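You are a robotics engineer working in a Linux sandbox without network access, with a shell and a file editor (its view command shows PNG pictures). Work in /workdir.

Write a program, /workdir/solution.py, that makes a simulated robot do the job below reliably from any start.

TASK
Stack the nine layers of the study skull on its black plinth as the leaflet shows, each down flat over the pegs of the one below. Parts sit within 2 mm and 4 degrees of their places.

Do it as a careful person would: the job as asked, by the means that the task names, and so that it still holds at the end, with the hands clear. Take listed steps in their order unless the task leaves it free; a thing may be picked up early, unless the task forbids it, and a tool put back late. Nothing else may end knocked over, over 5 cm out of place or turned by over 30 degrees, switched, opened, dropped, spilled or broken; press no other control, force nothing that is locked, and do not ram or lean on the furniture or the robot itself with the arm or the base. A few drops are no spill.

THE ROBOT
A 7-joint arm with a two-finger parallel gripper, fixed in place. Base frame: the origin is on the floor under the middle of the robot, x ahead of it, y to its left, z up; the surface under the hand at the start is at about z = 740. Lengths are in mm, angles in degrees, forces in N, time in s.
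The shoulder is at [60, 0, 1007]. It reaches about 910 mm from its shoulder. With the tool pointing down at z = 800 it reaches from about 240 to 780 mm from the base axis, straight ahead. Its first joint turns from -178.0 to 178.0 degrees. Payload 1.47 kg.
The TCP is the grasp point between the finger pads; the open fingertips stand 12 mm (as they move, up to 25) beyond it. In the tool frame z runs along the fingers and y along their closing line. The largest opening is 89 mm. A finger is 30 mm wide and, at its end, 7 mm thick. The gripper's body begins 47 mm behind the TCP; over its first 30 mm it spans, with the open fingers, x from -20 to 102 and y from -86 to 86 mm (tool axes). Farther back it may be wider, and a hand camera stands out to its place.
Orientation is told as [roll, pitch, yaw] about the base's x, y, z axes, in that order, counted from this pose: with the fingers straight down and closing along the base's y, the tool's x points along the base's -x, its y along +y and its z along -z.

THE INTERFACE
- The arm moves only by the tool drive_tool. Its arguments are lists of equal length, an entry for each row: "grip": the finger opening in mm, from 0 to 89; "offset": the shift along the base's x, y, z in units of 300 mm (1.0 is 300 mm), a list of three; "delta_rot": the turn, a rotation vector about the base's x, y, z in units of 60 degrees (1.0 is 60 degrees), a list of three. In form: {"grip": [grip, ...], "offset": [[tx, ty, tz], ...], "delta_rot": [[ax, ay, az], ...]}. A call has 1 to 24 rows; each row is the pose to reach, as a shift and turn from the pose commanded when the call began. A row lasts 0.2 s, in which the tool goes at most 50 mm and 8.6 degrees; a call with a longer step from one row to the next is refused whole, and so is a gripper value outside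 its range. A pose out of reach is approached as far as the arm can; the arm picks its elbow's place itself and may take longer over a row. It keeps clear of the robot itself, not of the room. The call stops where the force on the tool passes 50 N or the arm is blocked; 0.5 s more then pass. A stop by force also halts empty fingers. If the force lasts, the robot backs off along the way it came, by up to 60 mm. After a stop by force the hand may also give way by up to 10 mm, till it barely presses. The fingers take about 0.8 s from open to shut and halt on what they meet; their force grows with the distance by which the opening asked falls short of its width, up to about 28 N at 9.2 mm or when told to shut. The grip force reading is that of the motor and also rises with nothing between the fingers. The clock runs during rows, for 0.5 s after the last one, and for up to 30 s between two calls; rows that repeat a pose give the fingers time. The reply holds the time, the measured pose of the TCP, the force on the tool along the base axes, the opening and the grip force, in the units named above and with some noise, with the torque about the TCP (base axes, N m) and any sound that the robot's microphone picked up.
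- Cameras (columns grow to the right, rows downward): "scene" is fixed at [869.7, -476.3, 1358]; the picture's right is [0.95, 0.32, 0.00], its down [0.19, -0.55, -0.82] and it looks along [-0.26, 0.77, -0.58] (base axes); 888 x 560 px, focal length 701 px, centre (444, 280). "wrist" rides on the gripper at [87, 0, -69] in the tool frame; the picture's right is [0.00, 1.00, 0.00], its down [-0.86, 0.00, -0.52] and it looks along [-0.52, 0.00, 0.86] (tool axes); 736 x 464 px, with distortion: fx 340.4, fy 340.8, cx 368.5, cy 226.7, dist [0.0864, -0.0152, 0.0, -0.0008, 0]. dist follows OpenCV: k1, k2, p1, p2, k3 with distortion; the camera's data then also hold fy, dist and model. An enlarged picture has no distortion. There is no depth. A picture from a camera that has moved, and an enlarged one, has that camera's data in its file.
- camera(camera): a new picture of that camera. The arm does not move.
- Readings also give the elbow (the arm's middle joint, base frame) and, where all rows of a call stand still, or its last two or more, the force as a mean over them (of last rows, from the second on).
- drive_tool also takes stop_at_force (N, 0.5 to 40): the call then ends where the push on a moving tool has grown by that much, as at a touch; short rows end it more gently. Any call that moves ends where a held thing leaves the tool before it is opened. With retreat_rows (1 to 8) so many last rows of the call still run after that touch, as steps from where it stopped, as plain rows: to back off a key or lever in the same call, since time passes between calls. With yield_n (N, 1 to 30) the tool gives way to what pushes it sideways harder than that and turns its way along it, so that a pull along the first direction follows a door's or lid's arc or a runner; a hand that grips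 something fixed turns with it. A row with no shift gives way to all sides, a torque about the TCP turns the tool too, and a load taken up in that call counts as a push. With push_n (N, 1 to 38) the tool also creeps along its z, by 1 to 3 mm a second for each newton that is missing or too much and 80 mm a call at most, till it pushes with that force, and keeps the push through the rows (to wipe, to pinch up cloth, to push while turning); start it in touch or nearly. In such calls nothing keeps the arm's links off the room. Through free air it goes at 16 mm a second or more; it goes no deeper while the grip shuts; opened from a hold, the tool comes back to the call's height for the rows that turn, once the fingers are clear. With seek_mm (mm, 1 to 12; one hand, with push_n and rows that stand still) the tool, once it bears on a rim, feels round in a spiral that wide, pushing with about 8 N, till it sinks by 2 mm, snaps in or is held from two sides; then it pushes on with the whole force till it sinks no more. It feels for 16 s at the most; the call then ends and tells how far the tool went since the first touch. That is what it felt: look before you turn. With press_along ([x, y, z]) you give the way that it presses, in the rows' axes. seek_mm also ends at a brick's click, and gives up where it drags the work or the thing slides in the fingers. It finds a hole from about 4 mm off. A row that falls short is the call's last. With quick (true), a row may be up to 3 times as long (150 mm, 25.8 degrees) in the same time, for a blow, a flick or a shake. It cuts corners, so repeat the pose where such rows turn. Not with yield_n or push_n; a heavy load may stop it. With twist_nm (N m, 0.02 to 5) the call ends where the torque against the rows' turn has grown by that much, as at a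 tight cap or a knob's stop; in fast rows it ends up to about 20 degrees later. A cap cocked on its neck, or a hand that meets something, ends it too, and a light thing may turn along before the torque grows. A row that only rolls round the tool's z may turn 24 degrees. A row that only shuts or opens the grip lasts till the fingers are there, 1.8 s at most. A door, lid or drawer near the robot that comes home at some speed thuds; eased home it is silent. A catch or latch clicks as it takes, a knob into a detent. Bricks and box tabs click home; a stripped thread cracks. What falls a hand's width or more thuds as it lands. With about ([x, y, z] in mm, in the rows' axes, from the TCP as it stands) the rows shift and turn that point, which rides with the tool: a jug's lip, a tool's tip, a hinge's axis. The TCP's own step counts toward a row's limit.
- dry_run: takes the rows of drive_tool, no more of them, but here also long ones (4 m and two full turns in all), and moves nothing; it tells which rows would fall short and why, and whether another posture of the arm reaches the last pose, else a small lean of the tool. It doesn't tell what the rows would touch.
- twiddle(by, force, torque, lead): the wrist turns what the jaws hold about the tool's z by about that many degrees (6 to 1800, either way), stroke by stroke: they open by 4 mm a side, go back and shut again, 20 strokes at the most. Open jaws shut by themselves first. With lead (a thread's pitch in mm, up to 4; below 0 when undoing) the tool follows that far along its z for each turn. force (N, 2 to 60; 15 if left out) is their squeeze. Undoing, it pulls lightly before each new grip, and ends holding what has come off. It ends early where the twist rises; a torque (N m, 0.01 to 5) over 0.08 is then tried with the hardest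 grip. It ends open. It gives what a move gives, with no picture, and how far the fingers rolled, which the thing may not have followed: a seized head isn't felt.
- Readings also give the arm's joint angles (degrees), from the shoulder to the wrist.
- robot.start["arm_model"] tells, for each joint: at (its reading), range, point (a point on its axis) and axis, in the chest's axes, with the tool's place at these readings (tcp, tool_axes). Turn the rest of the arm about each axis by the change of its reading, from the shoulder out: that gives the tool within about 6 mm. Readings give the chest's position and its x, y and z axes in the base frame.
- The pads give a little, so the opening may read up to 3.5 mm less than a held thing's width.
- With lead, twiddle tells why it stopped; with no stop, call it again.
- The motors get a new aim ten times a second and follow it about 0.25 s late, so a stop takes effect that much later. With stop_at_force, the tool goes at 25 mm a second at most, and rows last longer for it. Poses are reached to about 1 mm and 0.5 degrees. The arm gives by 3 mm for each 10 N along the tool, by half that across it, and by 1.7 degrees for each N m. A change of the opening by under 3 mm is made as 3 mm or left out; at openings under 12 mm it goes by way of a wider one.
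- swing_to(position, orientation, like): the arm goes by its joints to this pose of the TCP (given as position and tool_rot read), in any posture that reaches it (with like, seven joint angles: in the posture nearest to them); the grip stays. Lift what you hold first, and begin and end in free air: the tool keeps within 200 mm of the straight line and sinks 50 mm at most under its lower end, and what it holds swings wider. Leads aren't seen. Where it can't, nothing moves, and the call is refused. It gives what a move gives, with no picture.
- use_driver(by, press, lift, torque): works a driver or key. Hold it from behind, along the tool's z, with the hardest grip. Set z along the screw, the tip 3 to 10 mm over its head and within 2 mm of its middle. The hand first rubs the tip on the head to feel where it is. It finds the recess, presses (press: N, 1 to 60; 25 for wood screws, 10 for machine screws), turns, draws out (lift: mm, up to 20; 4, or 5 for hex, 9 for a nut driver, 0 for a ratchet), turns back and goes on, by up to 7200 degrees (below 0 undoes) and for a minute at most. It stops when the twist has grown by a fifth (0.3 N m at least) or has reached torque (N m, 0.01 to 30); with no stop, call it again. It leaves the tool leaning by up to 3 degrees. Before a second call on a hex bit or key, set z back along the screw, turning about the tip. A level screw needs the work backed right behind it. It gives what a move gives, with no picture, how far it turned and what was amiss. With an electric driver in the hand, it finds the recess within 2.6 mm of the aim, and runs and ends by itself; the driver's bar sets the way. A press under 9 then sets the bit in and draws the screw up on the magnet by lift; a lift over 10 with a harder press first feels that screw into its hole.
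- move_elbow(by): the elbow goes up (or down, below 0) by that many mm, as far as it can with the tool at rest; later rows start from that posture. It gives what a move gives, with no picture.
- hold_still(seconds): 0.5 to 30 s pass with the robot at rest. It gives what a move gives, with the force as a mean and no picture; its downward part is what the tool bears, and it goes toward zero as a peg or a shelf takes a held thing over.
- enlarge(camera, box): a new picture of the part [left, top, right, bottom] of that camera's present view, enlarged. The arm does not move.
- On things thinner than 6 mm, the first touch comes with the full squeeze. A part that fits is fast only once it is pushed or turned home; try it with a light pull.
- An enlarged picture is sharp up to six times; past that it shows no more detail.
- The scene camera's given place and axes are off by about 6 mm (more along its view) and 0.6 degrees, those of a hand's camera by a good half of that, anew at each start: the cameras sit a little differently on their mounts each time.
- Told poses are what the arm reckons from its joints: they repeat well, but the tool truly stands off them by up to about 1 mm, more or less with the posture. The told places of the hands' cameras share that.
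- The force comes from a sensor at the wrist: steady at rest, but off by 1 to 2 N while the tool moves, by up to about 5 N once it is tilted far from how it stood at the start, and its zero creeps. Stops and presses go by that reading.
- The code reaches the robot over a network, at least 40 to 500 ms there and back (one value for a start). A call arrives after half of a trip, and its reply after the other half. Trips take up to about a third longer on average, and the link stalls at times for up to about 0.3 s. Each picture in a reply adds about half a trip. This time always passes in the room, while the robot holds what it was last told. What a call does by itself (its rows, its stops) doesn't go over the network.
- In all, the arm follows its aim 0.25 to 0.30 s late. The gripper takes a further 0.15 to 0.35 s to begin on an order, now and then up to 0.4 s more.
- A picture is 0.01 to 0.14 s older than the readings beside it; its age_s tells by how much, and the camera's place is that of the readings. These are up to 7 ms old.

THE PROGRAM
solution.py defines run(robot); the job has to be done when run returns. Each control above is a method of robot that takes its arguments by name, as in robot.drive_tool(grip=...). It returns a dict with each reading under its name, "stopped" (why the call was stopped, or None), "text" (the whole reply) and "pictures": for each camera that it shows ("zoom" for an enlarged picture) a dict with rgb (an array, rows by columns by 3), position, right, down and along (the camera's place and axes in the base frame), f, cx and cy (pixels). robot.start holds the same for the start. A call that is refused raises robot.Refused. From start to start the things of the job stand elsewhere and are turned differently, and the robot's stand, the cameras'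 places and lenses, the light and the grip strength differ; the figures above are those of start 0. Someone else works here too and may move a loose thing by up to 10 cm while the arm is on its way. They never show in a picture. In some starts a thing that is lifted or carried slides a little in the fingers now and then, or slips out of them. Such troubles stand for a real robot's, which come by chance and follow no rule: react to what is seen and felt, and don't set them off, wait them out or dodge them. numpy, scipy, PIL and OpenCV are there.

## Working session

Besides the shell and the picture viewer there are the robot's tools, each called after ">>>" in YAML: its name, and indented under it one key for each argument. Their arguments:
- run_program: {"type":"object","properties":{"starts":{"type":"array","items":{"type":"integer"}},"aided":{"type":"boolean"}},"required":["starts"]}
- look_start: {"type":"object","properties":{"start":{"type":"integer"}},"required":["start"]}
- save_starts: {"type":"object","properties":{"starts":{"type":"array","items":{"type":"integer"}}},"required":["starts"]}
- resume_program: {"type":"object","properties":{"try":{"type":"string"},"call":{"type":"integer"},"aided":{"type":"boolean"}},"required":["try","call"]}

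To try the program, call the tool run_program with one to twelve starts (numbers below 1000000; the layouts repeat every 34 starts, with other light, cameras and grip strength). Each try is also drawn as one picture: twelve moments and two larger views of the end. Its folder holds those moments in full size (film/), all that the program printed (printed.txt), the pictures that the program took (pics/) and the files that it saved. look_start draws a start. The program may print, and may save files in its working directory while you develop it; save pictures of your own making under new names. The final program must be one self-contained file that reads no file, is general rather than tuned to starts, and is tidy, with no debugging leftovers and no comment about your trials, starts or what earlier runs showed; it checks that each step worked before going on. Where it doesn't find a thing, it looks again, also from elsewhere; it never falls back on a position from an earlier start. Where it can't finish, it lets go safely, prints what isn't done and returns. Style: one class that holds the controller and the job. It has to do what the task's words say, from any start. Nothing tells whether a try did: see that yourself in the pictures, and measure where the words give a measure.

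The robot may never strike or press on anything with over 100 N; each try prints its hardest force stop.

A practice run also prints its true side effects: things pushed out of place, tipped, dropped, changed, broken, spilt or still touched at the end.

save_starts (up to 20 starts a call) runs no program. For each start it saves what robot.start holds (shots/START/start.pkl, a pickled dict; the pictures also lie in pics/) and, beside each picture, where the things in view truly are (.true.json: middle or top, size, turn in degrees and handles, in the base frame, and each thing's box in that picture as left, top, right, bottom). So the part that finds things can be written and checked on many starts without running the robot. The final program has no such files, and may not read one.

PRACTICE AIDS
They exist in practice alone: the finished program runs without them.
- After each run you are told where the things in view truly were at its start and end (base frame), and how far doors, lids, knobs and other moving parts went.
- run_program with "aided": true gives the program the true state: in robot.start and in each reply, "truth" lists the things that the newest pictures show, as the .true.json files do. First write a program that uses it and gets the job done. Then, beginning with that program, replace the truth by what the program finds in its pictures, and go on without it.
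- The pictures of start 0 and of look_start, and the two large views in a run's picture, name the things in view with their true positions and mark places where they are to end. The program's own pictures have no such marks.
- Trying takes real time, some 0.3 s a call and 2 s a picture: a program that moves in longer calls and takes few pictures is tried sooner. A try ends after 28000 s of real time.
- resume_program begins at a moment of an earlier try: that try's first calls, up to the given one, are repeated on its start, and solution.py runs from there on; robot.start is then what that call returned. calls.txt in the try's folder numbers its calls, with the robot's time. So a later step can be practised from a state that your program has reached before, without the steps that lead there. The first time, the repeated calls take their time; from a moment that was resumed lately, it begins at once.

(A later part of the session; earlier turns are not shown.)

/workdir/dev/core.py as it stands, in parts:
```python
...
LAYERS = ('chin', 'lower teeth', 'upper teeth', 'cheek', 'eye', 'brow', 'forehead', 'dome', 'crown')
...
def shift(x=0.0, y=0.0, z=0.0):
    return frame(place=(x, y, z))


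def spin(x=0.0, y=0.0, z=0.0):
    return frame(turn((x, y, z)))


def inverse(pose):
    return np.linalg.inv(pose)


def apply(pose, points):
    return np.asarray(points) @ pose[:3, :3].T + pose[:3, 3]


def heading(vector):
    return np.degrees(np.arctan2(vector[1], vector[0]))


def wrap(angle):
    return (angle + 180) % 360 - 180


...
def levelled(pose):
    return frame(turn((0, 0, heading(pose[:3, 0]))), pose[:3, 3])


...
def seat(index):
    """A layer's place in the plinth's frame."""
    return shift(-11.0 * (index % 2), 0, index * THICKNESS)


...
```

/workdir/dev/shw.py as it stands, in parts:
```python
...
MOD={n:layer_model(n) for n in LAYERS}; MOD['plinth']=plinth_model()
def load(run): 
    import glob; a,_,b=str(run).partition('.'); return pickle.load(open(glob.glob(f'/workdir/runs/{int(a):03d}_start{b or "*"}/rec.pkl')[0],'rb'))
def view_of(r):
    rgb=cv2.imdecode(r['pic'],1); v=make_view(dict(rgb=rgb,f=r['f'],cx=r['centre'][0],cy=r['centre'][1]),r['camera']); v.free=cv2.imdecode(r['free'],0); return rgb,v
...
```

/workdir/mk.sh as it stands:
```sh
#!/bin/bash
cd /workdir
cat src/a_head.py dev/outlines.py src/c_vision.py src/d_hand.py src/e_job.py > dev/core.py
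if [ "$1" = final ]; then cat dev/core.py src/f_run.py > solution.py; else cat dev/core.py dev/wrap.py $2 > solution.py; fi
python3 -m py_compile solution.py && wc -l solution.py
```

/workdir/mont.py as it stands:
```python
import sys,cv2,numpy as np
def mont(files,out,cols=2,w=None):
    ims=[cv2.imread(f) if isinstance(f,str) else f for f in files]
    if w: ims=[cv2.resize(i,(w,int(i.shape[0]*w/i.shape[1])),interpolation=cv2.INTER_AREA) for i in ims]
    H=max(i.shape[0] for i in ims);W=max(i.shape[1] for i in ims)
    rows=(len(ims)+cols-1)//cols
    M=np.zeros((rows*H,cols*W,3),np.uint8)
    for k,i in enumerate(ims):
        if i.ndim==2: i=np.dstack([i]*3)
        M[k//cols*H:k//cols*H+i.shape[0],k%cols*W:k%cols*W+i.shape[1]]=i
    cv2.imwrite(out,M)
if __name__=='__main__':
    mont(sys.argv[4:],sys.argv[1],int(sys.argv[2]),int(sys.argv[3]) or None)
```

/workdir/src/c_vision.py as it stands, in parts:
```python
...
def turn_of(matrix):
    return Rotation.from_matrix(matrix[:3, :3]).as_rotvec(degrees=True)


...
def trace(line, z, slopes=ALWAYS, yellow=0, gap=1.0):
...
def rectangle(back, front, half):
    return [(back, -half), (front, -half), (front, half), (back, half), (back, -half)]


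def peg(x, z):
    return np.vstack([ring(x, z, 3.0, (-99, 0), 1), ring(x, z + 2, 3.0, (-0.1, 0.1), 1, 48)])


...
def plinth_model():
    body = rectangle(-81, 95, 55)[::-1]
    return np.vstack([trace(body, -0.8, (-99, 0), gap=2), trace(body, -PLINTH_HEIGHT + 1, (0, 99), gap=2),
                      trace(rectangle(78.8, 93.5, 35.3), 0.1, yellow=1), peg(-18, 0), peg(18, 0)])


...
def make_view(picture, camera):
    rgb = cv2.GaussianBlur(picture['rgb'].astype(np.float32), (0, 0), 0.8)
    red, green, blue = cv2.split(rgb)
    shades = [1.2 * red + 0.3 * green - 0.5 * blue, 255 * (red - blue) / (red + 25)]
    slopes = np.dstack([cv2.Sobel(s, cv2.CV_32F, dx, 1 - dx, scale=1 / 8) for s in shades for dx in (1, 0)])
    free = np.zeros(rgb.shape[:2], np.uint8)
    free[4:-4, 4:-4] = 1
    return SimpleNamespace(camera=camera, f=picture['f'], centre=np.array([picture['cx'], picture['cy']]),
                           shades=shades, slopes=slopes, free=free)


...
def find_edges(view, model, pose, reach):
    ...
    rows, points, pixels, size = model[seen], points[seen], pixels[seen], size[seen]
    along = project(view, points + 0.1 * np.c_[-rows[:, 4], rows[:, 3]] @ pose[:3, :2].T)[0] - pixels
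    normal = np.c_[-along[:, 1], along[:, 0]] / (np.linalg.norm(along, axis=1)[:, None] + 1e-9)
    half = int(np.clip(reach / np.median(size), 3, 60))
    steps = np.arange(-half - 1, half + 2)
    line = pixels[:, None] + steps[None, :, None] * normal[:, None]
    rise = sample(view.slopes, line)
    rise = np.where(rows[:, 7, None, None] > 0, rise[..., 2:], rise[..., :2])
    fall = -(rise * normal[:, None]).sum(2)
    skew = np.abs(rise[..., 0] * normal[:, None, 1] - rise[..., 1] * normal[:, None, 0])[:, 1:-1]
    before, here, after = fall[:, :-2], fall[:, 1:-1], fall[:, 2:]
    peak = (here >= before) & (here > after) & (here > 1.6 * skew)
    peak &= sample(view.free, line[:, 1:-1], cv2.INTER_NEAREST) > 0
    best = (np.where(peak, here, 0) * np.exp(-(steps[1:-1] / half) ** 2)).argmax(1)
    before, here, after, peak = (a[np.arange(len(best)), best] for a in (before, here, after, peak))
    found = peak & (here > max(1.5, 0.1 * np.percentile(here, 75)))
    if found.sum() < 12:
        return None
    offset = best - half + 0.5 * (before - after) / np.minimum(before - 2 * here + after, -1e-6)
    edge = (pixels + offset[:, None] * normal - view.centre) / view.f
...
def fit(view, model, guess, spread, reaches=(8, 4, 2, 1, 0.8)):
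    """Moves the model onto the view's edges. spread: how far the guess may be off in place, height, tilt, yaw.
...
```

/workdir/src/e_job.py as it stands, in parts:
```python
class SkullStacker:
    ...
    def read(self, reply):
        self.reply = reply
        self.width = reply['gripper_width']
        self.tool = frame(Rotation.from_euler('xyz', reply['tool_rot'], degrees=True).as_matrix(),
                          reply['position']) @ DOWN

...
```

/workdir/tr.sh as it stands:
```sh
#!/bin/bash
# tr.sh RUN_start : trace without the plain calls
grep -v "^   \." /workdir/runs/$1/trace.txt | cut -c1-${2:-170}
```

View /workdir/a.png

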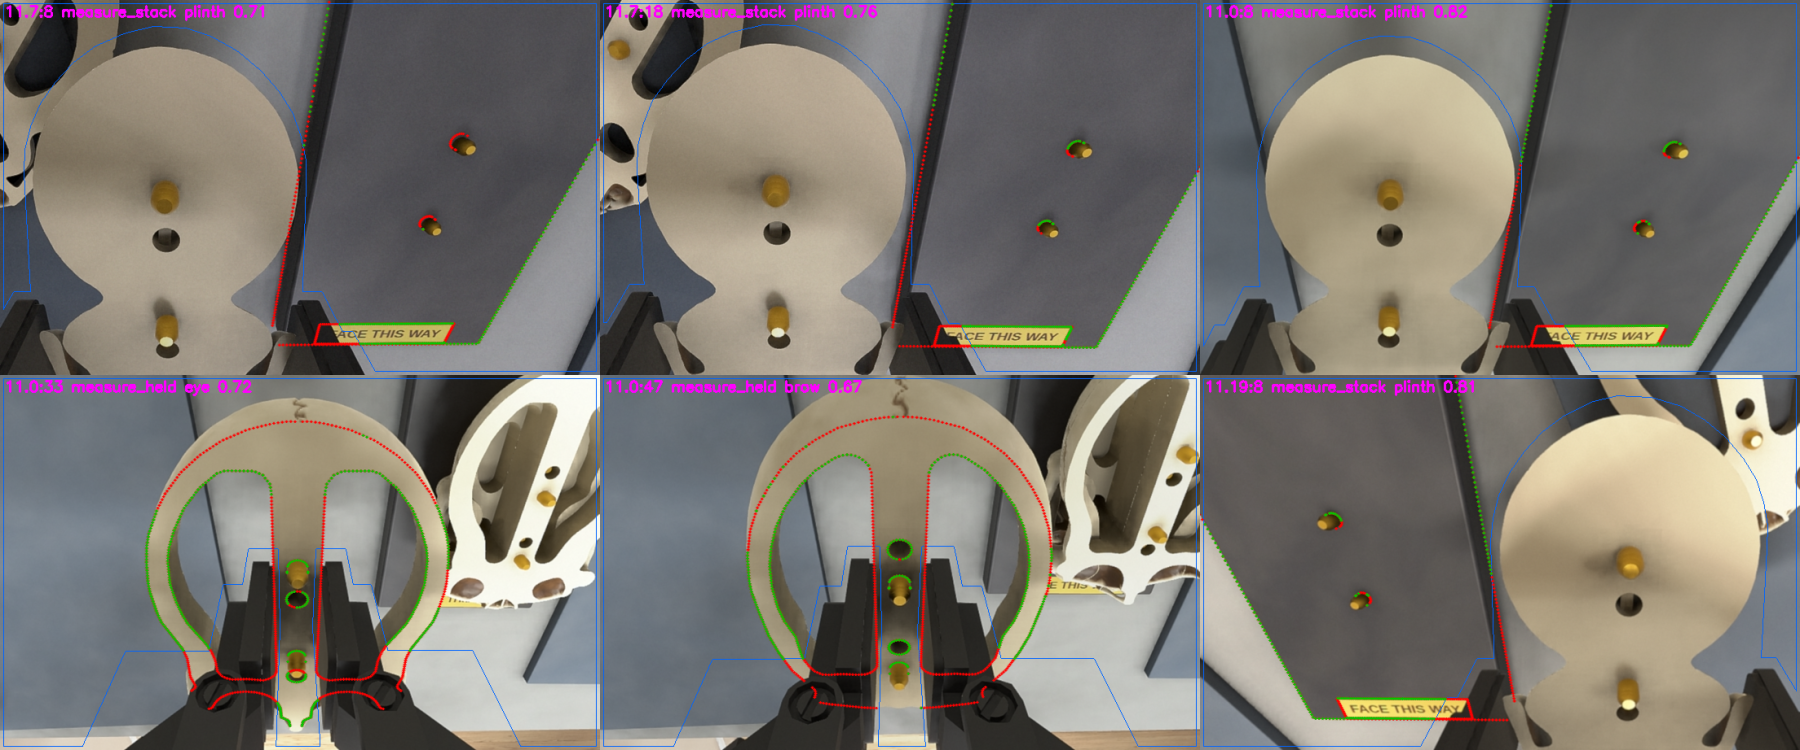

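```bash
cd /workdir && head -70 runs/011_start1/trace.txt | cut -c1-190; ./tr.sh 011_start1 | grep "pegs vs\|is_seated\|feel_down"
```

```text
   . 1 drive 6 1.9 [455.1, -83.7, 1080.0] [0.4, 0.0, -0.1] F [0.1, -0.1, -0.3] w 88.8 q [-98, -44, 59, 111, 36, 95, 135]  mean force: [-0.11, 0.06, 0.08]
   . 2 drive 10 4.5 [480.6, -89.5, 1080.1] [0.2, -0.1, 28.1] F [0.0, 0.0, 0.0] w 88.8 q [-98, -34, 64, 107, 31, 90, 114]  mean force: [-0.02, -0.08, -0.12]
   . 3 swing 0 6.8 [480.3, -89.7, 1079.8] [0.3, -0.1, 28.2] F [-0.1, 0.1, 0.0] w 88.8 q [-24, -10, 10, 108, 2, 81, 138]  
   . 4 drive 22 11.8 [497.1, -92.5, 1128.1] [-16.3, 28.5, 136.9] F [0.0, 0.2, -0.2] w 88.8 q [-6, -30, -5, 131, -4, 46, 30]  
   . 5 drive 9 14.2 [500.8, -93.3, 1140.3] [-0.4, 40.1, 167.7] F [0.3, 0.0, 0.1] w 88.8 q [-1, -34, -9, 136, -10, 38, 7]  mean force: [0.14, 0.03, -0.03]
SURVEY {'plint': 0.72, 'chin': 0.84, 'lower': 0.5, 'upper': 0.95, 'cheek': 0.97, 'eye': 0.56, 'brow': 0.95, 'foreh': 0.5, 'dome': 0.5, 'crown': 0.5}
   . 7 drive 13 21.1 [393.8, -300.5, 1140.5] [0.0, 33.7, 137.9] F [0.1, 0.1, 0.0] w 88.8 q [-19, -32, -18, 130, -16, 48, 12]  mean force: [0.15, 0.04, 0.01]
SURVEY {'plint': 0.72, 'chin': 0.84, 'lower': 0.5, 'upper': 0.95, 'cheek': 0.97, 'eye': 0.58, 'brow': 0.95, 'foreh': 0.5, 'dome': 0.5, 'crown': 0.5}
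   . 9 drive 20 28.6 [488.3, 139.4, 1140.0] [0.3, 34.4, -161.7] F [-0.1, -0.2, 0.0] w 88.8 q [17, -30, 1, 131, 1, 45, -1]  mean force: [-0.05, -0.16, -0.14]
SURVEY {'plint': 0.73, 'chin': 0.93, 'lower': 0.98, 'upper': 0.95, 'cheek': 0.97, 'eye': 0.64, 'brow': 0.95, 'foreh': 1.0, 'dome': 0.5, 'crown': 0.99}
   . 11 drive 22 36.4 [161.1, -438.7, 1139.0] [-0.3, 33.8, 103.2] F [0.0, -0.1, -0.2] w 88.8 q [-40, -35, -29, 129, -27, 50, 20]  
   . 12 drive 4 37.8 [161.8, -438.6, 1139.8] [-0.2, 33.9, 103.1] F [0.0, 0.1, 0.0] w 88.8 q [-40, -35, -28, 129, -27, 50, 20]  mean force: [0.07, -0.05, -0.08]
SURVEY {'plint': 0.73, 'chin': 0.93, 'lower': 0.98, 'upper': 0.95, 'cheek': 0.97, 'eye': 0.64, 'brow': 0.95, 'foreh': 1.0, 'dome': 0.5, 'crown': 0.99}
   . 14 drive 22 44.3 [456.4, 212.6, 1139.7] [0.5, 33.7, -152.1] F [0.0, -0.3, -0.2] w 88.8 q [22, -30, 5, 130, 4, 46, -2]  
   . 15 drive 9 46.8 [330.1, 359.5, 1139.3] [-0.2, 33.9, -127.5] F [0.0, -0.3, -0.2] w 88.8 q [36, -31, 13, 130, 12, 47, -8]  mean force: [0.01, -0.19, -0.21]
SURVEY {'plint': 0.73, 'chin': 0.93, 'lower': 0.98, 'upper': 0.95, 'cheek': 0.97, 'eye': 0.99, 'brow': 0.95, 'foreh': 1.0, 'dome': 0.99, 'crown': 0.99}
LEAFLET [760.82, 396.0, 747.46][23.74, -56.45, 41.86]
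   . 17 drive 14 51.7 [374.2, 279.2, 889.6] [0.2, 30.0, -138.3] F [-0.1, -0.2, -0.1] w 88.8 q [33, -16, 12, 160, 14, 5, -10]  mean force: [-0.07, -0.13, -0.2]
 M 0 sight eye sup 0.98 sc 0.98 vs guess [1.91, -1.3, -0.75][-0.57, 0.78, -0.2] z 744.49 tilt 1.03
   . 19 drive 18 56.2 [404.0, 348.9, 853.9] [-0.1, -0.3, 171.9] F [-0.1, 0.0, -0.2] w 88.8 q [24, 13, 23, 122, -6, 46, 58]  mean force: [-0.09, 0.08, -0.25]
 M 1 sight eye sup 0.99 sc 0.97 vs guess [1.53, 1.0, 1.46][-0.15, -0.52, -0.06] z 745.93 tilt 0.48
   . 21 drive 18 60.8 [396.8, 299.0, 829.8] [0.0, 0.1, 86.5] F [0.0, -0.1, 0.0] w 88.8 q [29, 9, 13, 132, -3, 40, 137]  mean force: [0.01, 0.05, -0.08]
 M 2 sight eye sup 0.93 sc 0.93 vs guess [2.76, -2.34, 0.19][-0.2, 0.01, 0.01] z 746.09 tilt 0.44
   . 23 drive 22 66.2 [433.6, 313.5, 929.3] [0.0, 0.4, -158.6] F [0.0, 0.2, -0.2] w 88.8 q [22, 6, 19, 117, -2, 57, 20]  mean force: [-0.02, 0.2, -0.33]
 M 3 sight eye sup 0.99 sc 0.99 vs guess [-3.61, 2.29, 0.14][0.2, 0.05, -0.01] z 746.26 tilt 0.54
   . 25 drive 16 70.3 [446.4, 300.3, 853.7] [-0.1, 0.0, -88.4] F [-0.1, 0.0, -0.3] w 88.8 q [16, 13, 23, 122, -7, 46, -49]  mean force: [-0.11, 0.02, -0.32]
 M 4 sight eye sup 1.00 sc 0.98 vs guess [-0.78, -2.55, -0.13][-0.11, -0.03, 0.0] z 746.12 tilt 0.48
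   . 27 drive 18 74.8 [396.7, 299.2, 829.4] [0.1, -0.4, -3.4] F [0.0, 0.2, -0.2] w 88.8 q [8, 10, 34, 132, -9, 40, -128]  mean force: [-0.1, 0.2, -0.2]
 M 5 sight eye sup 0.96 sc 0.96 vs guess [2.85, -2.12, 0.26][-0.07, -0.01, -0.06] z 746.36 tilt 0.45
MOUNT [0.88, -1.39, -0.0][0.2, 0.34, -0.26]
   . 29 drive 13 78.4 [382.0, 285.5, 1080.0] [-0.1, 0.1, -3.3] F [-0.2, 0.3, -0.1] w 88.8 q [7, -11, 31, 108, 6, 81, -140]  mean force: [-0.05, 0.25, -0.18]
   . 30 swing 0 80.0 [382.0, 285.4, 1080.3] [0.1, 0.3, -3.4] F [-0.1, 0.2, -0.4] w 88.8 q [48, -9, -6, 108, -1, 81, -134]  
PICK chin
   . 31 drive 22 85.1 [526.5, 218.0, 952.2] [-0.9, -0.8, -148.7] F [-0.1, 0.3, -0.3] w 86.0 q [36, 10, -12, 107, 3, 64, -9]  
   . 32 drive 22 90.2 [658.1, 82.4, 819.4] [1.4, 0.2, 59.2] F [-0.1, 0.1, -0.2] w 86.0 q [35, 42, -36, 90, 28, 58, 112]  
   . 33 drive 6 92.1 [667.9, 66.6, 807.7] [1.4, 0.4, 45.5] F [-0.2, 0.2, -0.3] w 86.0 q [34, 45, -37, 88, 31, 59, 123]  mean force: [-0.12, 0.22, -0.25]
 M 6 sight chin sup 0.98 sc 0.98 vs guess [-1.83, 4.97, -0.41][1.25, 0.2, 0.45] z 744.18 tilt 0.62
 HOLD x 22 pitch 0 open 86 cost 0.0 firm True direct True r/roll [ 616. -140.]
   . 35 drive 4 93.7 [672.2, 65.6, 779.1] [0.5, 0.4, 45.5] F [-0.1, 0.3, -0.2] w 86.0 q [33, 48, -36, 88, 32, 55, 122]  mean force: [-0.05, 0.23, -0.12]
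   . 36 drive 4 95.2 [672.9, 65.0, 779.5] [0.5, 0.4, 46.0] F [-0.2, 0.4, -0.2] w 86.0 q [33, 48, -36, 88, 32, 55, 122]  mean force: [-0.16, 0.32, -0.27]
   . 37 drive 4 96.6 [672.7, 64.7, 780.7] [0.5, 0.4, 45.6] F [0.0, 0.3, -0.1] w 86.0 q [33, 48, -36, 88, 32, 55, 122]  mean force: [-0.12, 0.3, -0.13]
   . 38 drive 16 100.4 [673.0, 64.9, 764.7] [0.5, 0.4, 46.1] F [-0.2, 0.3, -0.1] w 86.0 q [33, 49, -35, 88, 33, 54, 121]  mean force: [-0.17, 0.29, -0.16]
 feel_down left -0.06 xy [ 0.53 -0.07]
   . 39 drive 1 102.2 [672.8, 65.1, 763.9] [0.5, 0.4, 46.1] F [-0.4, 0.2, 0.2] w 72.8 q [33, 49, -35, 88, 33, 54, 121]  mean force: [-0.17, 0.22, 0.0]
   . 40 drive 6 104.0 [672.5, 65.0, 779.8] [0.5, 0.4, 46.1] F [-0.2, 0.1, -0.9] w 72.8 q [33, 48, -36, 88, 32, 55, 122]  mean force: [-0.23, 0.23, -0.91]
   . 41 drive 22 109.0 [573.0, 318.0, 826.7] [0.2, -0.7, -169.2] F [0.0, 0.0, -1.0] w 72.8 q [38, 35, -8, 92, 6, 54, 18]  
   . 42 drive 8 111.3 [541.8, 359.0, 835.1] [0.0, -1.1, -141.8] F [0.0, 0.1, -0.8] w 72.8 q [38, 34, -2, 92, 1, 55, -2]  mean force: [-0.02, 0.14, -0.89]
 M 7 measure_held chin sup 0.79 sc 0.58 vs guess [-0.53, 0.0, 0.36][0.02, -0.08, -0.15] z 816.32 tilt 0.98
 M 8 measure_stack plinth sup 0.82 sc 0.64 vs guess [0.64, -4.32, -4.17][0.08, 0.2, 0.18] z 752.57 tilt 0.21
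 pegs vs nominal [0.0, 0.0, 0.0][0.0, 0.0, -0.0]
   . 45 drive 8 114.0 [616.0, 266.0, 783.3] [0.0, 0.0, -141.6] F [0.0, -0.1, -1.0] w 72.8 q [29, 41, -4, 90, 4, 49, -15]  mean force: [0.02, 0.05, -0.89]
 M 9 measure_held chin sup 0.98 sc 0.72 vs guess [-0.02, 0.12, -0.29][0.05, -0.03, 0.04] z 763.81 tilt 0.20
   . 47 drive 4 115.7 [616.1, 266.0, 782.9] [-0.1, 0.1, -141.5] F [0.1, 0.0, -0.8] w 72.8 q [29, 41, -4, 90, 4, 49, -15]  mean force: [-0.04, 0.13, -0.85]
   . 48 drive 4 117.1 [615.6, 266.0, 783.3] [0.4, -0.4, -141.5] F [0.0, 0.2, -0.8] w 72.8 q [30, 41, -5, 90, 3, 50, -15]  mean force: [-0.09, 0.11, -0.87]
   . 49 drive 4 118.5 [615.5, 265.0, 783.0] [-0.1, -0.3, -141.5] F [-0.1, 0.1, -0.9] w 72.8 q [29, 41, -4, 90, 4, 50, -15]  mean force: [-0.01, 0.18, -1.03]
   . 50 drive 13 121.8 [616.0, 266.1, 771.8] [0.2, 0.0, -141.5] F [-1.7, -0.9, 3.1] w 72.8 q [29, 42, -4, 90, 4, 48, -15]  mean force: [-1.99, -0.77, 3.27]
 feel_down left 1.79 xy [0.03 0.31]
   . 51 drive 1 123.4 [616.0, 266.1, 771.8] [0.3, 0.0, -141.5] F [0.2, -0.1, -0.2] w 86.0 q [29, 42, -4, 90, 4, 48, -15]  mean force: [0.13, 0.03, -0.09]
   . 52 drive 6 125.2 [616.8, 266.5, 786.4] [0.3, 0.0, -141.5] F [0.0, 0.2, -0.4] w 86.0 q [29, 40, -4, 90, 4, 50, -15]  mean force: [0.06, 0.14, -0.31]
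   . 53 drive 8 127.4 [598.0, 251.8, 848.4] [-0.1, -0.2, -154.8] F [-0.1, 0.1, -0.2] w 88.8 q [31, 31, -7, 95, 4, 55, -3]  mean force: [-0.07, 0.09, -0.33]
 M 10 is_seated chin sup 0.99 sc 0.99 vs guess [0.61, -0.08, -0.36][-0.25, 0.26, -0.0] z 752.21 tilt 0.36
PICK lower teeth
   . 55 drive 13 132.0 [509.0, 472.7, 815.3] [-0.5, -0.2, -134.9] F [0.0, 0.2, -0.3] w 18.0 q [45, 45, 1, 77, -1, 58, 2]  mean force: [-0.01, 0.24, -0.33]
 M 11 sight lower teeth sup 1.00 sc 0.57 vs guess [1.47, 4.37, -1.4][0.43, 0.2, 0.24] z 744.33 tilt 0.26
 HOLD x -16.5 pitch 0 open 18 cost 5.1 firm True direct True r/roll [650.  -1.]
   . 57 drive 4 133.8 [511.2, 468.8, 787.7] [0.1, -0.2, -134.4] F [0.2, 0.0, -0.2] w 18.0 q [45, 47, 1, 78, -1, 55, 1]  mean force: [0.11, 0.14, -0.24]
   . 58 drive 4 135.2 [510.9, 469.1, 788.2] [0.1, -0.2, -134.7] F [0.0, -0.1, -0.2] w 18.0 q [45, 47, 1, 78, -1, 55, 2]  mean force: [0.02, 0.03, -0.26]
   . 59 drive 4 136.6 [510.2, 468.5, 787.1] [0.1, -0.2, -134.3] F [0.0, 0.0, -0.2] w 18.0 q [45, 47, 1, 78, -1, 55, 1]  mean force: [0.06, 0.07, -0.34]
   . 60 drive 14 140.0 [510.5, 469.2, 772.8] [0.1, -0.2, -134.3] F [0.0, 0.0, 0.2] w 18.0 q [45, 48, 1, 78, -1, 54, 1]  mean force: [0.1, 0.06, 0.1]
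 feel_down left 0.08 xy [-0.23  0.37]
 feel_down left -0.06 xy [ 0.53 -0.07]
 pegs vs nominal [0.0, 0.0, 0.0][0.0, 0.0, -0.0]
 feel_down left 1.79 xy [0.03 0.31]
 M 10 is_seated chin sup 0.99 sc 0.99 vs guess [0.61, -0.08, -0.36][-0.25, 0.26, -0.0] z 752.21 tilt 0.36
 feel_down left 0.08 xy [-0.23  0.37]
 pegs vs nominal [1.32, 0.71, 0.07][0.0, 0.0, -0.17]
 feel_down left 2.16 xy [0.44 0.37]
 M 15 is_seated lower teeth sup 0.99 sc 0.99 vs guess [-0.42, -0.21, -0.4][-0.16, 0.24, 0.08] z 763.45 tilt 0.29
 feel_down left 9.11 xy [ 0.42 -0.09]
 feel_down left 0.57 xy [ 0.22 -0.16]
 feel_down left 8.17 xy [ 0.5 -0.6]
 feel_down left 0.57 xy [0.18 0.21]
 pegs vs nominal [0.7, -0.36, 0.29][0.0, 0.0, -0.05]
 feel_down left 1.54 xy [ 0.48 -0.05]
 M 22 is_seated upper teeth sup 0.98 sc 0.98 vs guess [-0.12, 0.22, -0.71][-0.19, 0.24, -0.15] z 774.56 tilt 0.30
 feel_down left 0.14 xy [-0.59 -0.22]
 pegs vs nominal [0.42, -0.6, 0.06][0.0, 0.0, -0.18]
 feel_down left 2.14 xy [0.88 0.47]
 M 27 is_seated cheek sup 0.99 sc 0.99 vs guess [0.57, 0.58, -0.29][-0.17, 0.29, 0.17] z 785.94 tilt 0.34
 feel_down left 0.13 xy [-0.12 -0.71]
 pegs vs nominal [1.09, -0.23, 0.37][0.0, 0.0, 0.03]
 feel_down left 1.42 xy [ 0.45 -0.34]
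 M 32 is_seated eye sup 1.00 sc 1.00 vs guess [-0.56, -0.78, -0.68][-0.09, 0.33, 0.11] z 797.06 tilt 0.35
 feel_down left 0.02 xy [-0.41 -0.01]
 pegs vs nominal [0.29, -0.95, -0.18][0.0, 0.0, 0.19]
 feel_down left 2.12 xy [0.5  0.25]
 M 40 is_seated brow sup 0.94 sc 0.94 vs guess [0.75, -0.04, -0.12][-0.16, 0.22, -0.2] z 808.27 tilt 0.27
 feel_down left 0.59 xy [-0.37 -0.47]
 feel_down left 0.38 xy [ 0.48 -0.19]
 pegs vs nominal [0.98, -1.66, -0.18][0.0, 0.0, 0.01]
 feel_down left 1.34 xy [ 0.19 -0.02]
 M 48 is_seated forehead sup 0.96 sc 0.96 vs guess [-0.78, 0.26, -0.28][0.02, 0.4, 0.13] z 819.31 tilt 0.40
 feel_down left 0.46 xy [ 0.07 -0.09]
 pegs vs nominal [-0.16, -1.64, -0.11][0.0, 0.0, 0.16]
 feel_down left 1.58 xy [-0.03  0.22]
 M 53 is_seated dome sup 0.98 sc 0.98 vs guess [-0.36, 0.83, -0.41][-0.12, 0.21, 0.13] z 830.45 tilt 0.24
 feel_down left 0.05 xy [0.44 0.  ]
 pegs vs nominal [-0.33, -0.84, -0.18][0.0, 0.0, 0.31]
 feel_down left 1.67 xy [ 0.3  -0.04]
 M 58 is_seated crown sup 1.00 sc 1.00 vs guess [0.19, 0.07, -0.01][0.0, 0.0, 0.0] z 841.98 tilt 0.00
 M 59 is_seated crown sup 1.00 sc 1.00 vs guess [0.56, 0.73, -0.02][-0.0, 0.0, -0.0] z 841.97 tilt 0.00
```

```bash
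cd /workdir && cat > dev/lean.py <<'E'
import sys,glob; sys.path[:0]=['/workdir','/workdir/dev']
from shw import *
CX={'chin':9.2,'lower teeth':12.5,'upper teeth':-3.5,'cheek':2.9,'eye':-12.1,'brow':.4,'forehead':-14.1,'dome':.4,'crown':-4.2,'plinth':7}
for run in sys.argv[1:]:
    R=load(run); S={}
    for r in R:
        if r['who']=='is_seated' and r['found'] is not None and (r['name']!='crown' or 'crown' not in S): S[r['name']]=r['found']
    T=R[-1]['truth']; base=levelled(S['chin'])
    print(run,'seen ',' '.join('%5.1f,%4.1f,%4.1f|'%(*(o:=inverse(base@seat(k))@S[n])[:2,3],heading(o[:3,0])) for k,n in enumerate(LAYERS) if n in S))
    if T:
        P=shift(*T['plinth']['centre'][:2],756)@spin(z=T['plinth']['yaw']-90)@shift(-7)
        print(run,'truth',' '.join('%5.1f,%4.1f,%4.1f|'%(*(apply(inverse(P@seat(k)),T[n]['centre'])[:2]-[CX[n],0]),wrap(T[n]['yaw']-T['plinth']['yaw'])) for k,n in enumerate(LAYERS) if n in S))
E
python3 dev/lean.py 10.3 11.0 11.1 11.7
python3 - <<'E'
import sys,pickle,json; sys.path[:0]=['/workdir','/workdir/dev']
from core import *
LF=pickle.load(open('/workdir/dev/leaflets.pkl','rb'))
for s in range(34):
    th=json.load(open(f'/workdir/shots/{s}/pics/000_scene.true.json'))['things']
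    t=[x for x in th if 'leaflet' in x['name']]; pl=[x for x in th if 'plinth' in x['name']][0]
    if not t: continue
    t=t[0]; F=shift(*t['centre'][:2],740)@spin(z=t['yaw']+90)@shift(-96.5)
    o=inverse(F)@LF[s]; print(s,o[:3,3].round(0),round(heading(o[:3,0]),1),pl['centre'][2],end=' | ')
E
```

```text
10.3 seen   -0.0, 0.0, 0.0|  -0.3, 0.2,-0.1|  -0.2, 0.4,-0.1|  -0.2, 0.9,-0.4|   0.0, 1.3,-0.4|   0.7, 1.8,-0.5|   0.8, 1.8,-0.8|   1.1, 2.0,-0.6|
10.3 truth  -0.2, 0.3, 0.0|  -0.8, 0.9, 0.0|   0.1, 1.2, 0.0|  -0.5, 2.3, 0.0|   0.5, 1.8, 0.0|   1.0, 2.1, 0.0|   1.2, 3.6,-1.0|   0.8, 3.1, 0.0|
11.0 seen    0.0, 0.0,-0.0|  -0.4, 0.3,-0.2|   0.1, 0.3,-0.3|   0.1, 0.2,-0.2|  -0.2, 0.2,-0.0|  -0.1, 1.2,-0.3|   0.2, 0.4,-0.0|  -0.2, 0.9, 0.0|   0.4, 0.7,-0.0|
11.0 truth  -0.8, 0.0, 0.0|  -0.9, 0.5, 0.0|  -1.5, 0.3, 0.0|  -1.9, 0.8, 0.0|  -0.0, 0.0,-1.0|  -0.1, 0.1, 0.0|  -0.1, 0.7, 0.0|  -0.8, 0.8, 0.0|   0.6, 0.3, 1.0|
11.1 seen    0.0, 0.0,-0.0|   0.3, 0.6,-0.1|  -0.0,-0.1,-0.2|   0.4, 0.1,-0.0|  -0.1,-0.9, 0.1|   0.4,-0.9,-0.0|  -0.4,-1.3, 0.1|  -1.1,-0.7, 0.3|  -0.8,-0.7, 0.3|
11.1 truth  -1.4,-0.6, 0.0|  -1.5,-0.9, 0.0|  -1.5,-0.8, 0.0|  -1.1,-1.3, 0.0|   0.1,-1.6, 0.0|  -1.4,-1.6, 0.0|  -1.5,-1.4, 1.0|  -2.2,-1.0, 1.0|  -1.4,-1.6, 2.0|
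11.7 seen    0.0, 0.0,-0.0|   0.3, 0.8,-0.6|   0.2, 0.5,-0.5|   0.1, 1.4,-0.2|  -0.3, 1.2,-0.4|  -0.5, 0.8,-0.5|  -0.4,-0.1,-0.2|   0.2, 1.2,-0.4|  -0.3, 0.5,-0.4|
11.7 truth  -0.3, 0.4, 0.0|  -0.8, 0.6, 0.0|   0.1, 0.7, 0.0|  -0.4, 0.5, 0.0|   0.4, 0.8, 0.0|  -0.1, 1.0, 1.0|   0.3, 1.3, 1.0|  -0.1, 1.0, 1.0|   0.8, 0.7, 1.0|
3 [-2. -3.  4.] 1.0 751.0 | 7 [ -6. -14.  16.] -1.0 751.0 | 10 [-5. 14.  9.] 0.2 751.0 | 12 [1. 2. 3.] -0.6 751.0 | 16 [-20.  -7.   6.] -1.5 751.0 | 20 [-10. -12.  12.] 0.4 751.0 | 23 [-13.  -1.   6.] -0.9 751.0 | 26 [-13. -11.   3.] -0.4 751.0 | 32 [-23. -10.   1.] 0.1 751.0 | 
```

```bash
cd /workdir && python3 - <<'E'
p='src/c_vision.py'; s=open(p).read()
s=s.replace("""trace(rectangle(78.8, 93.5, 35.3), 0.1, yellow=1), peg(-18, 0), peg(18, 0)])""","""trace(rectangle(78.8, 93.5, 35.3), 0.1, yellow=1)])""")
s=s.replace("""shades=shades, slopes=slopes, free=free)""","""shades=shades, slopes=slopes, free=free, backlit=False)""")
s=s.replace("""    fall = -(rise * normal[:, None]).sum(2)
""","""    fall = -(rise * normal[:, None]).sum(2)
    if view.backlit:
        fall = np.maximum(fall, -0.5 * fall * (1 - rows[:, 7, None]))
""")
open(p,'w').write(s)
E
./mk.sh; cat > /tmp/t.py <<'E'
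import sys; sys.path[:0]=['/workdir','/workdir/dev']
from shw import *
def ps(T): return ' '.join('%5.2f'%v for v in (*T[:3,3],*turn_of(T)))
for run in ('10.3','11.0','11.1','11.7','11.19'):
    R=load(run)
    chin=[r['found'] for r in R if r['who']=='is_seated' and r['name']=='chin'][0]
    for i,r in enumerate(R):
        if r['name']=='plinth':
            rgb,v=view_of(r); m=MOD['plinth']
            for mm,sp in ((m,(10,3,.2,10)),(m[m[:,2]>-1],(10,3,.02,10)),(m[m[:,2]>-1],(10,.02,.02,10))):
                f=fit(v,mm,levelled(chin)@shift(2,-2),sp); print(run,i,'%.2f'%f.support,ps(inverse(levelled(chin))@f.pose))
for run in ('11.0','11.7','11.1'):
    R=load(run)
    for i,r in enumerate(R):
        if r['who']=='measure_held':
            rgb,v=view_of(r); a=fit(v,MOD[r['name']],r['guess'],(5,5,8,8)); v.backlit=True; b=fit(v,MOD[r['name']],r['guess'],(5,5,8,8))
            j=fit(v,MOD[r['name']],r['guess']@spin(z=180),(5,5,8,8))
            print(run,i,r['name'][:5],'%.2f %.2f junk %.2f'%(a.support,b.support,j.support),ps(inverse(r['found'])@a.pose),'|',ps(inverse(r['found'])@b.pose))
E
python3 /tmp/t.py
```

```text
1081 solution.py
10.3 8 0.81 -0.43 -0.19  0.12  0.02 -0.17 -0.12
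10.3 8 0.82 -4.15 -4.73  4.30  0.00 -0.00  0.07
10.3 8 0.73  0.00 -0.04  0.00  0.00 -0.00  0.05
11.0 8 0.84 -0.30  0.03 -0.14 -0.03 -0.11 -0.31
11.0 8 0.81 -3.52 -4.00  3.43 -0.00 -0.00 -0.18
11.0 8 0.82 -0.27 -0.16  0.00  0.00 -0.00 -0.20
11.1 8 0.86 -0.63  0.03  0.25  0.02  0.21 -0.00
11.1 8 0.99 -0.52  0.49  0.67  0.00  0.00  0.05
11.1 8 0.89 -0.62 -0.15  0.00 -0.00  0.00  0.16
11.7 8 0.79 -1.85 -2.18  1.54 -0.01  0.02 -0.33
11.7 8 0.82 -1.30 -1.57  0.97 -0.00 -0.00 -0.34
11.7 8 0.83 -0.34 -0.52  0.00 -0.00 -0.00 -0.35
11.7 11 0.77 -2.03 -2.48  2.20 -0.01  0.00 -0.36
11.7 11 0.81 -1.35 -1.75  1.48 -0.00 -0.00 -0.34
11.7 11 0.81  0.07 -0.17  0.00 -0.00 -0.00 -0.35
11.7 14 0.77 -2.20 -2.48  1.82 -0.03 -0.00 -0.33
11.7 14 0.81 -1.86 -2.16  1.47 -0.00 -0.00 -0.31
11.7 14 0.82 -0.45 -0.60  0.00 -0.00 -0.00 -0.31
11.7 18 0.76 -1.89 -2.12  1.51 -0.04  0.00 -0.33
11.7 18 0.81 -1.63 -1.89  1.25 -0.00  0.00 -0.30
11.7 18 0.82 -0.42 -0.53  0.00 -0.00 -0.00 -0.29
11.19 8 0.68 -0.30  0.14 -0.12 -0.02 -0.18  0.00
11.19 8 0.81 -4.82  5.86  5.04 -0.00 -0.00 -0.19
11.19 8 0.63 -0.16  0.25  0.00 -0.00 -0.00 -0.18
11.0 7 chin 0.97 0.97 junk 0.27  0.00  0.00  0.00 -0.00  0.00  0.00 | -0.00  0.00 -0.00  0.00  0.00  0.00
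11.0 9 chin 0.98 0.98 junk 0.24 -0.00 -0.00  0.00 -0.00  0.00  0.00 | -0.00 -0.00  0.00 -0.00 -0.00 -0.00
11.0 12 lower 0.83 0.85 junk 0.18  0.00 -0.00  0.00 -0.00  0.00  0.00 | -0.00  0.00 -0.00 -0.01 -0.00 -0.00
11.0 14 lower 0.96 0.96 junk 0.22 -0.00  0.00  0.00 -0.00 -0.00  0.00 |  0.00 -0.00 -0.00 -0.00  0.00  0.00
11.0 20 upper 0.86 0.89 junk 0.16  0.00 -0.00 -0.00  0.00 -0.00  0.00 |  0.01  0.00 -0.00  0.01 -0.01  0.00
11.0 22 upper 0.88 0.88 junk 0.17  0.00  0.00  0.00 -0.00  0.00  0.00 |  0.00 -0.00  0.00 -0.00 -0.00 -0.00
11.0 25 cheek 0.94 0.95 junk 0.14 -0.00 -0.00  0.00 -0.00 -0.00  0.00 |  0.00 -0.00 -0.00 -0.00  0.00 -0.01
11.0 27 cheek 0.99 0.99 junk 0.15 -0.00 -0.00  0.00  0.00 -0.00  0.00 | -0.00 -0.00  0.00  0.00 -0.00  0.00
11.0 33 eye 0.72 0.81 junk 0.16  0.00 -0.00 -0.00  0.00 -0.00  0.00 |  0.01 -0.00 -0.00  0.00 -0.01 -0.00
11.0 35 eye 0.77 0.78 junk 0.23  0.00 -0.00 -0.00  0.00  0.00  0.00 |  0.00 -0.00  0.00 -0.00 -0.01 -0.00
11.0 47 brow 0.67 0.77 junk 0.24  0.00  0.00  0.00  0.00  0.00 -0.00 |  0.01  0.00 -0.02 -0.02 -0.04 -0.04
11.0 49 brow 0.78 0.80 junk 0.35  0.00  0.00  0.00  0.00 -0.00  0.00 | -0.01 -0.00  0.01 -0.02  0.01  0.00
11.0 52 foreh 0.84 0.91 junk 0.22  0.00 -0.00  0.00 -0.00  0.00 -0.00 |  0.02 -0.00 -0.02 -0.03 -0.07  0.00
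11.0 54 foreh 0.93 0.93 junk 0.21 -0.00  0.00  0.00  0.00 -0.00  0.00 |  0.00 -0.00  0.00 -0.00 -0.00 -0.00
11.0 57 dome 0.87 0.95 junk 0.31  0.00  0.00  0.00  0.00 -0.00 -0.00 |  0.00 -0.00 -0.01 -0.00 -0.02 -0.00
11.0 59 dome 0.86 0.88 junk 0.40  0.00  0.00  0.00  0.00 -0.00 -0.00 |  0.00  0.00 -0.00  0.02 -0.00  0.01
11.0 62 crown 0.92 0.94 junk 0.40  0.00  0.00  0.00  0.00  0.00 -0.00 |  0.01 -0.00 -0.00 -0.01 -0.01 -0.01
11.0 64 crown 0.73 0.75 junk 0.34  0.00 -0.01 -0.01  0.02  0.01 -0.09 | -0.01 -0.00  0.01 -0.01  0.02 -0.04
11.7 7 chin 0.92 0.93 junk 0.27  0.00  0.00  0.00 -0.00  0.00 -0.00 | -0.00  0.00 -0.00  0.01  0.00  0.00
11.7 9 chin 0.97 0.97 junk 0.25  0.00  0.00  0.00  0.00  0.00  0.00 | -0.00  0.00  0.00  0.00  0.00 -0.00
11.7 10 chin 0.87 0.91 junk 0.19  0.00  0.00  0.00 -0.00 -0.00  0.00 |  0.00  0.00 -0.00 -0.00 -0.00 -0.00
11.7 12 chin 0.97 0.97 junk 0.24 -0.00  0.00  0.00  0.00  0.00 -0.00 | -0.00  0.00 -0.00  0.00  0.00 -0.00
11.7 13 chin 0.87 0.91 junk 0.26 -0.00  0.00  0.00  0.00  0.00 -0.00 |  0.00  0.00 -0.00 -0.00 -0.00 -0.00
11.7 15 chin 0.97 0.97 junk 0.25  0.00  0.00  0.00  0.00  0.00  0.00 |  0.00 -0.00 -0.00 -0.00 -0.00 -0.00
11.7 17 chin 0.87 0.91 junk 0.28  0.00  0.00  0.00 -0.00 -0.00 -0.00 |  0.01  0.00 -0.01 -0.01 -0.02 -0.01
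11.7 19 chin 0.97 0.97 junk 0.24 -0.00  0.00  0.00  0.00  0.00 -0.00 | -0.00  0.00 -0.00 -0.00  0.00  0.00
11.7 22 lower 0.93 0.94 junk 0.20  0.00  0.00  0.00  0.00 -0.00 -0.00 |  0.00 -0.00 -0.00 -0.01 -0.01 -0.00
11.7 24 lower 0.97 0.97 junk 0.21  0.00  0.00 -0.00 -0.00 -0.00 -0.00 | -0.00  0.00  0.00  0.00  0.00  0.00
11.7 28 upper 0.86 0.87 junk 0.13 -0.00 -0.00  0.00 -0.00 -0.00  0.00 |  0.00  0.00  0.00 -0.00 -0.01  0.00
11.7 30 upper 0.91 0.91 junk 0.15  0.00  0.00  0.00 -0.00 -0.00  0.00 |  0.00 -0.00 -0.00 -0.00  0.00 -0.00
11.7 33 cheek 0.75 0.79 junk 0.14  0.00 -0.00  0.00  0.00  0.00  0.00 |  0.01 -0.01 -0.01 -0.01 -0.01  0.00
11.7 35 cheek 0.90 0.90 junk 0.11  0.00  0.00  0.00  0.00 -0.00 -0.00 |  0.00 -0.00  0.00 -0.00 -0.00 -0.00
11.7 38 eye 0.76 0.84 junk 0.17  0.00  0.00  0.00  0.00  0.00  0.00 | -0.01 -0.00  0.01  0.02 -0.01  0.01
11.7 40 eye 0.84 0.85 junk 0.22  0.00  0.00  0.00 -0.00  0.00  0.00 | -0.01 -0.00  0.00  0.00 -0.00  0.00
11.7 43 brow 0.67 0.76 junk 0.27  0.00  0.00 -0.00 -0.00 -0.00 -0.00 |  0.01 -0.00 -0.01 -0.01 -0.02  0.02
11.7 45 brow 0.83 0.83 junk 0.29  0.00  0.00  0.00  0.00  0.00 -0.00 |  0.00 -0.00  0.00  0.00 -0.00 -0.00
11.7 48 foreh 0.91 0.94 junk 0.10  0.00 -0.00  0.00 -0.00 -0.00  0.00 |  0.00  0.00 -0.00  0.00 -0.01  0.03
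11.7 50 foreh 0.96 0.96 junk 0.26  0.00  0.00  0.00  0.00 -0.00  0.00 | -0.00  0.00  0.00 -0.00 -0.00  0.00
11.7 53 dome 0.89 0.95 junk 0.32  0.00  0.00  0.00  0.00 -0.00 -0.00 | -0.00  0.00  0.00 -0.00 -0.01  0.02
11.7 55 dome 0.90 0.89 junk 0.33 -0.00 -0.00  0.00  0.00 -0.00  0.00 | -0.00  0.00  0.00  0.01  0.00  0.01
11.7 62 crown 0.87 0.89 junk 0.58  0.00  0.00  0.00  0.00 -0.00  0.00 |  0.00 -0.00 -0.01  0.00  0.02  0.00
11.7 64 crown 0.72 0.78 junk 0.36 -0.00  0.00  0.00 -0.00  0.00  0.00 |  0.04 -0.02 -0.03  0.07 -0.10 -0.08
11.1 7 chin 0.79 0.85 junk 0.28 -0.00 -0.00  0.00  0.00 -0.00 -0.00 |  0.04  0.01  0.02 -0.01 -0.00  0.02
11.1 9 chin 0.98 0.98 junk 0.27  0.00 -0.00  0.00  0.00  0.00 -0.00 |  0.00 -0.00  0.00  0.00  0.00 -0.00
11.1 12 lower 0.82 0.85 junk 0.20  0.00  0.00 -0.00  0.00  0.00 -0.00 |  0.01  0.00 -0.00  0.02 -0.00 -0.00
11.1 14 lower 0.90 0.90 junk 0.22  0.00  0.00  0.00  0.00  0.00  0.00 | -0.00  0.00  0.00 -0.00  0.00 -0.00
11.1 19 upper 0.82 0.86 junk 0.21  0.00 -0.00  0.00  0.00 -0.00 -0.00 | -0.00 -0.00 -0.01 -0.03 -0.00  0.01
11.1 21 upper 0.95 0.96 junk 0.19  0.00  0.00  0.00  0.00 -0.00 -0.00 | -0.00  0.00 -0.00 -0.00  0.00  0.00
11.1 24 cheek 0.95 0.95 junk 0.25  0.00 -0.00 -0.00  0.00 -0.00  0.00 |  0.00 -0.00 -0.00 -0.01 -0.00  0.00
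11.1 26 cheek 0.98 0.98 junk 0.24  0.00  0.00  0.00  0.00  0.00 -0.00 |  0.00  0.00  0.00  0.00  0.00 -0.00
11.1 29 eye 0.92 0.93 junk 0.22  0.00 -0.00  0.00 -0.00 -0.00 -0.00 | -0.00  0.00 -0.00 -0.01  0.00  0.00
11.1 31 eye 0.99 0.99 junk 0.21 -0.00 -0.00  0.00 -0.00  0.00 -0.00 | -0.00  0.00  0.00 -0.00 -0.00 -0.00
11.1 37 brow 0.79 0.87 junk 0.28  0.00 -0.00  0.00  0.00 -0.00  0.00 |  0.01 -0.00  0.00  0.03  0.01 -0.00
11.1 39 brow 0.87 0.88 junk 0.26  0.00  0.00  0.00  0.00 -0.00  0.00 | -0.00  0.00 -0.00 -0.00  0.00  0.00
11.1 45 foreh 0.89 0.94 junk 0.26  0.00  0.00  0.00  0.00  0.00 -0.00 | -0.01  0.01 -0.02  0.01  0.03  0.04
11.1 47 foreh 0.93 0.94 junk 0.28 -0.00 -0.00  0.00  0.00 -0.00  0.00 |  0.00  0.00  0.01  0.03  0.01 -0.00
11.1 50 dome 0.90 0.93 junk 0.44  0.00  0.00  0.00  0.00  0.00 -0.00 |  0.00 -0.00 -0.00  0.05  0.02 -0.01
11.1 52 dome 0.91 0.91 junk 0.46  0.00 -0.00  0.00 -0.00  0.00 -0.00 |  0.00  0.00  0.00  0.01 -0.01  0.00
11.1 55 crown 0.87 0.87 junk 0.52  0.00  0.01  0.00 -0.00  0.00  0.29 |  0.00  0.01  0.00 -0.00  0.00  0.29
11.1 57 crown 0.66 0.80 junk 0.56  0.00  0.00  0.00 -0.00 -0.00  0.00 | -0.00  0.10 -0.44  0.46 -1.05 -0.51
```

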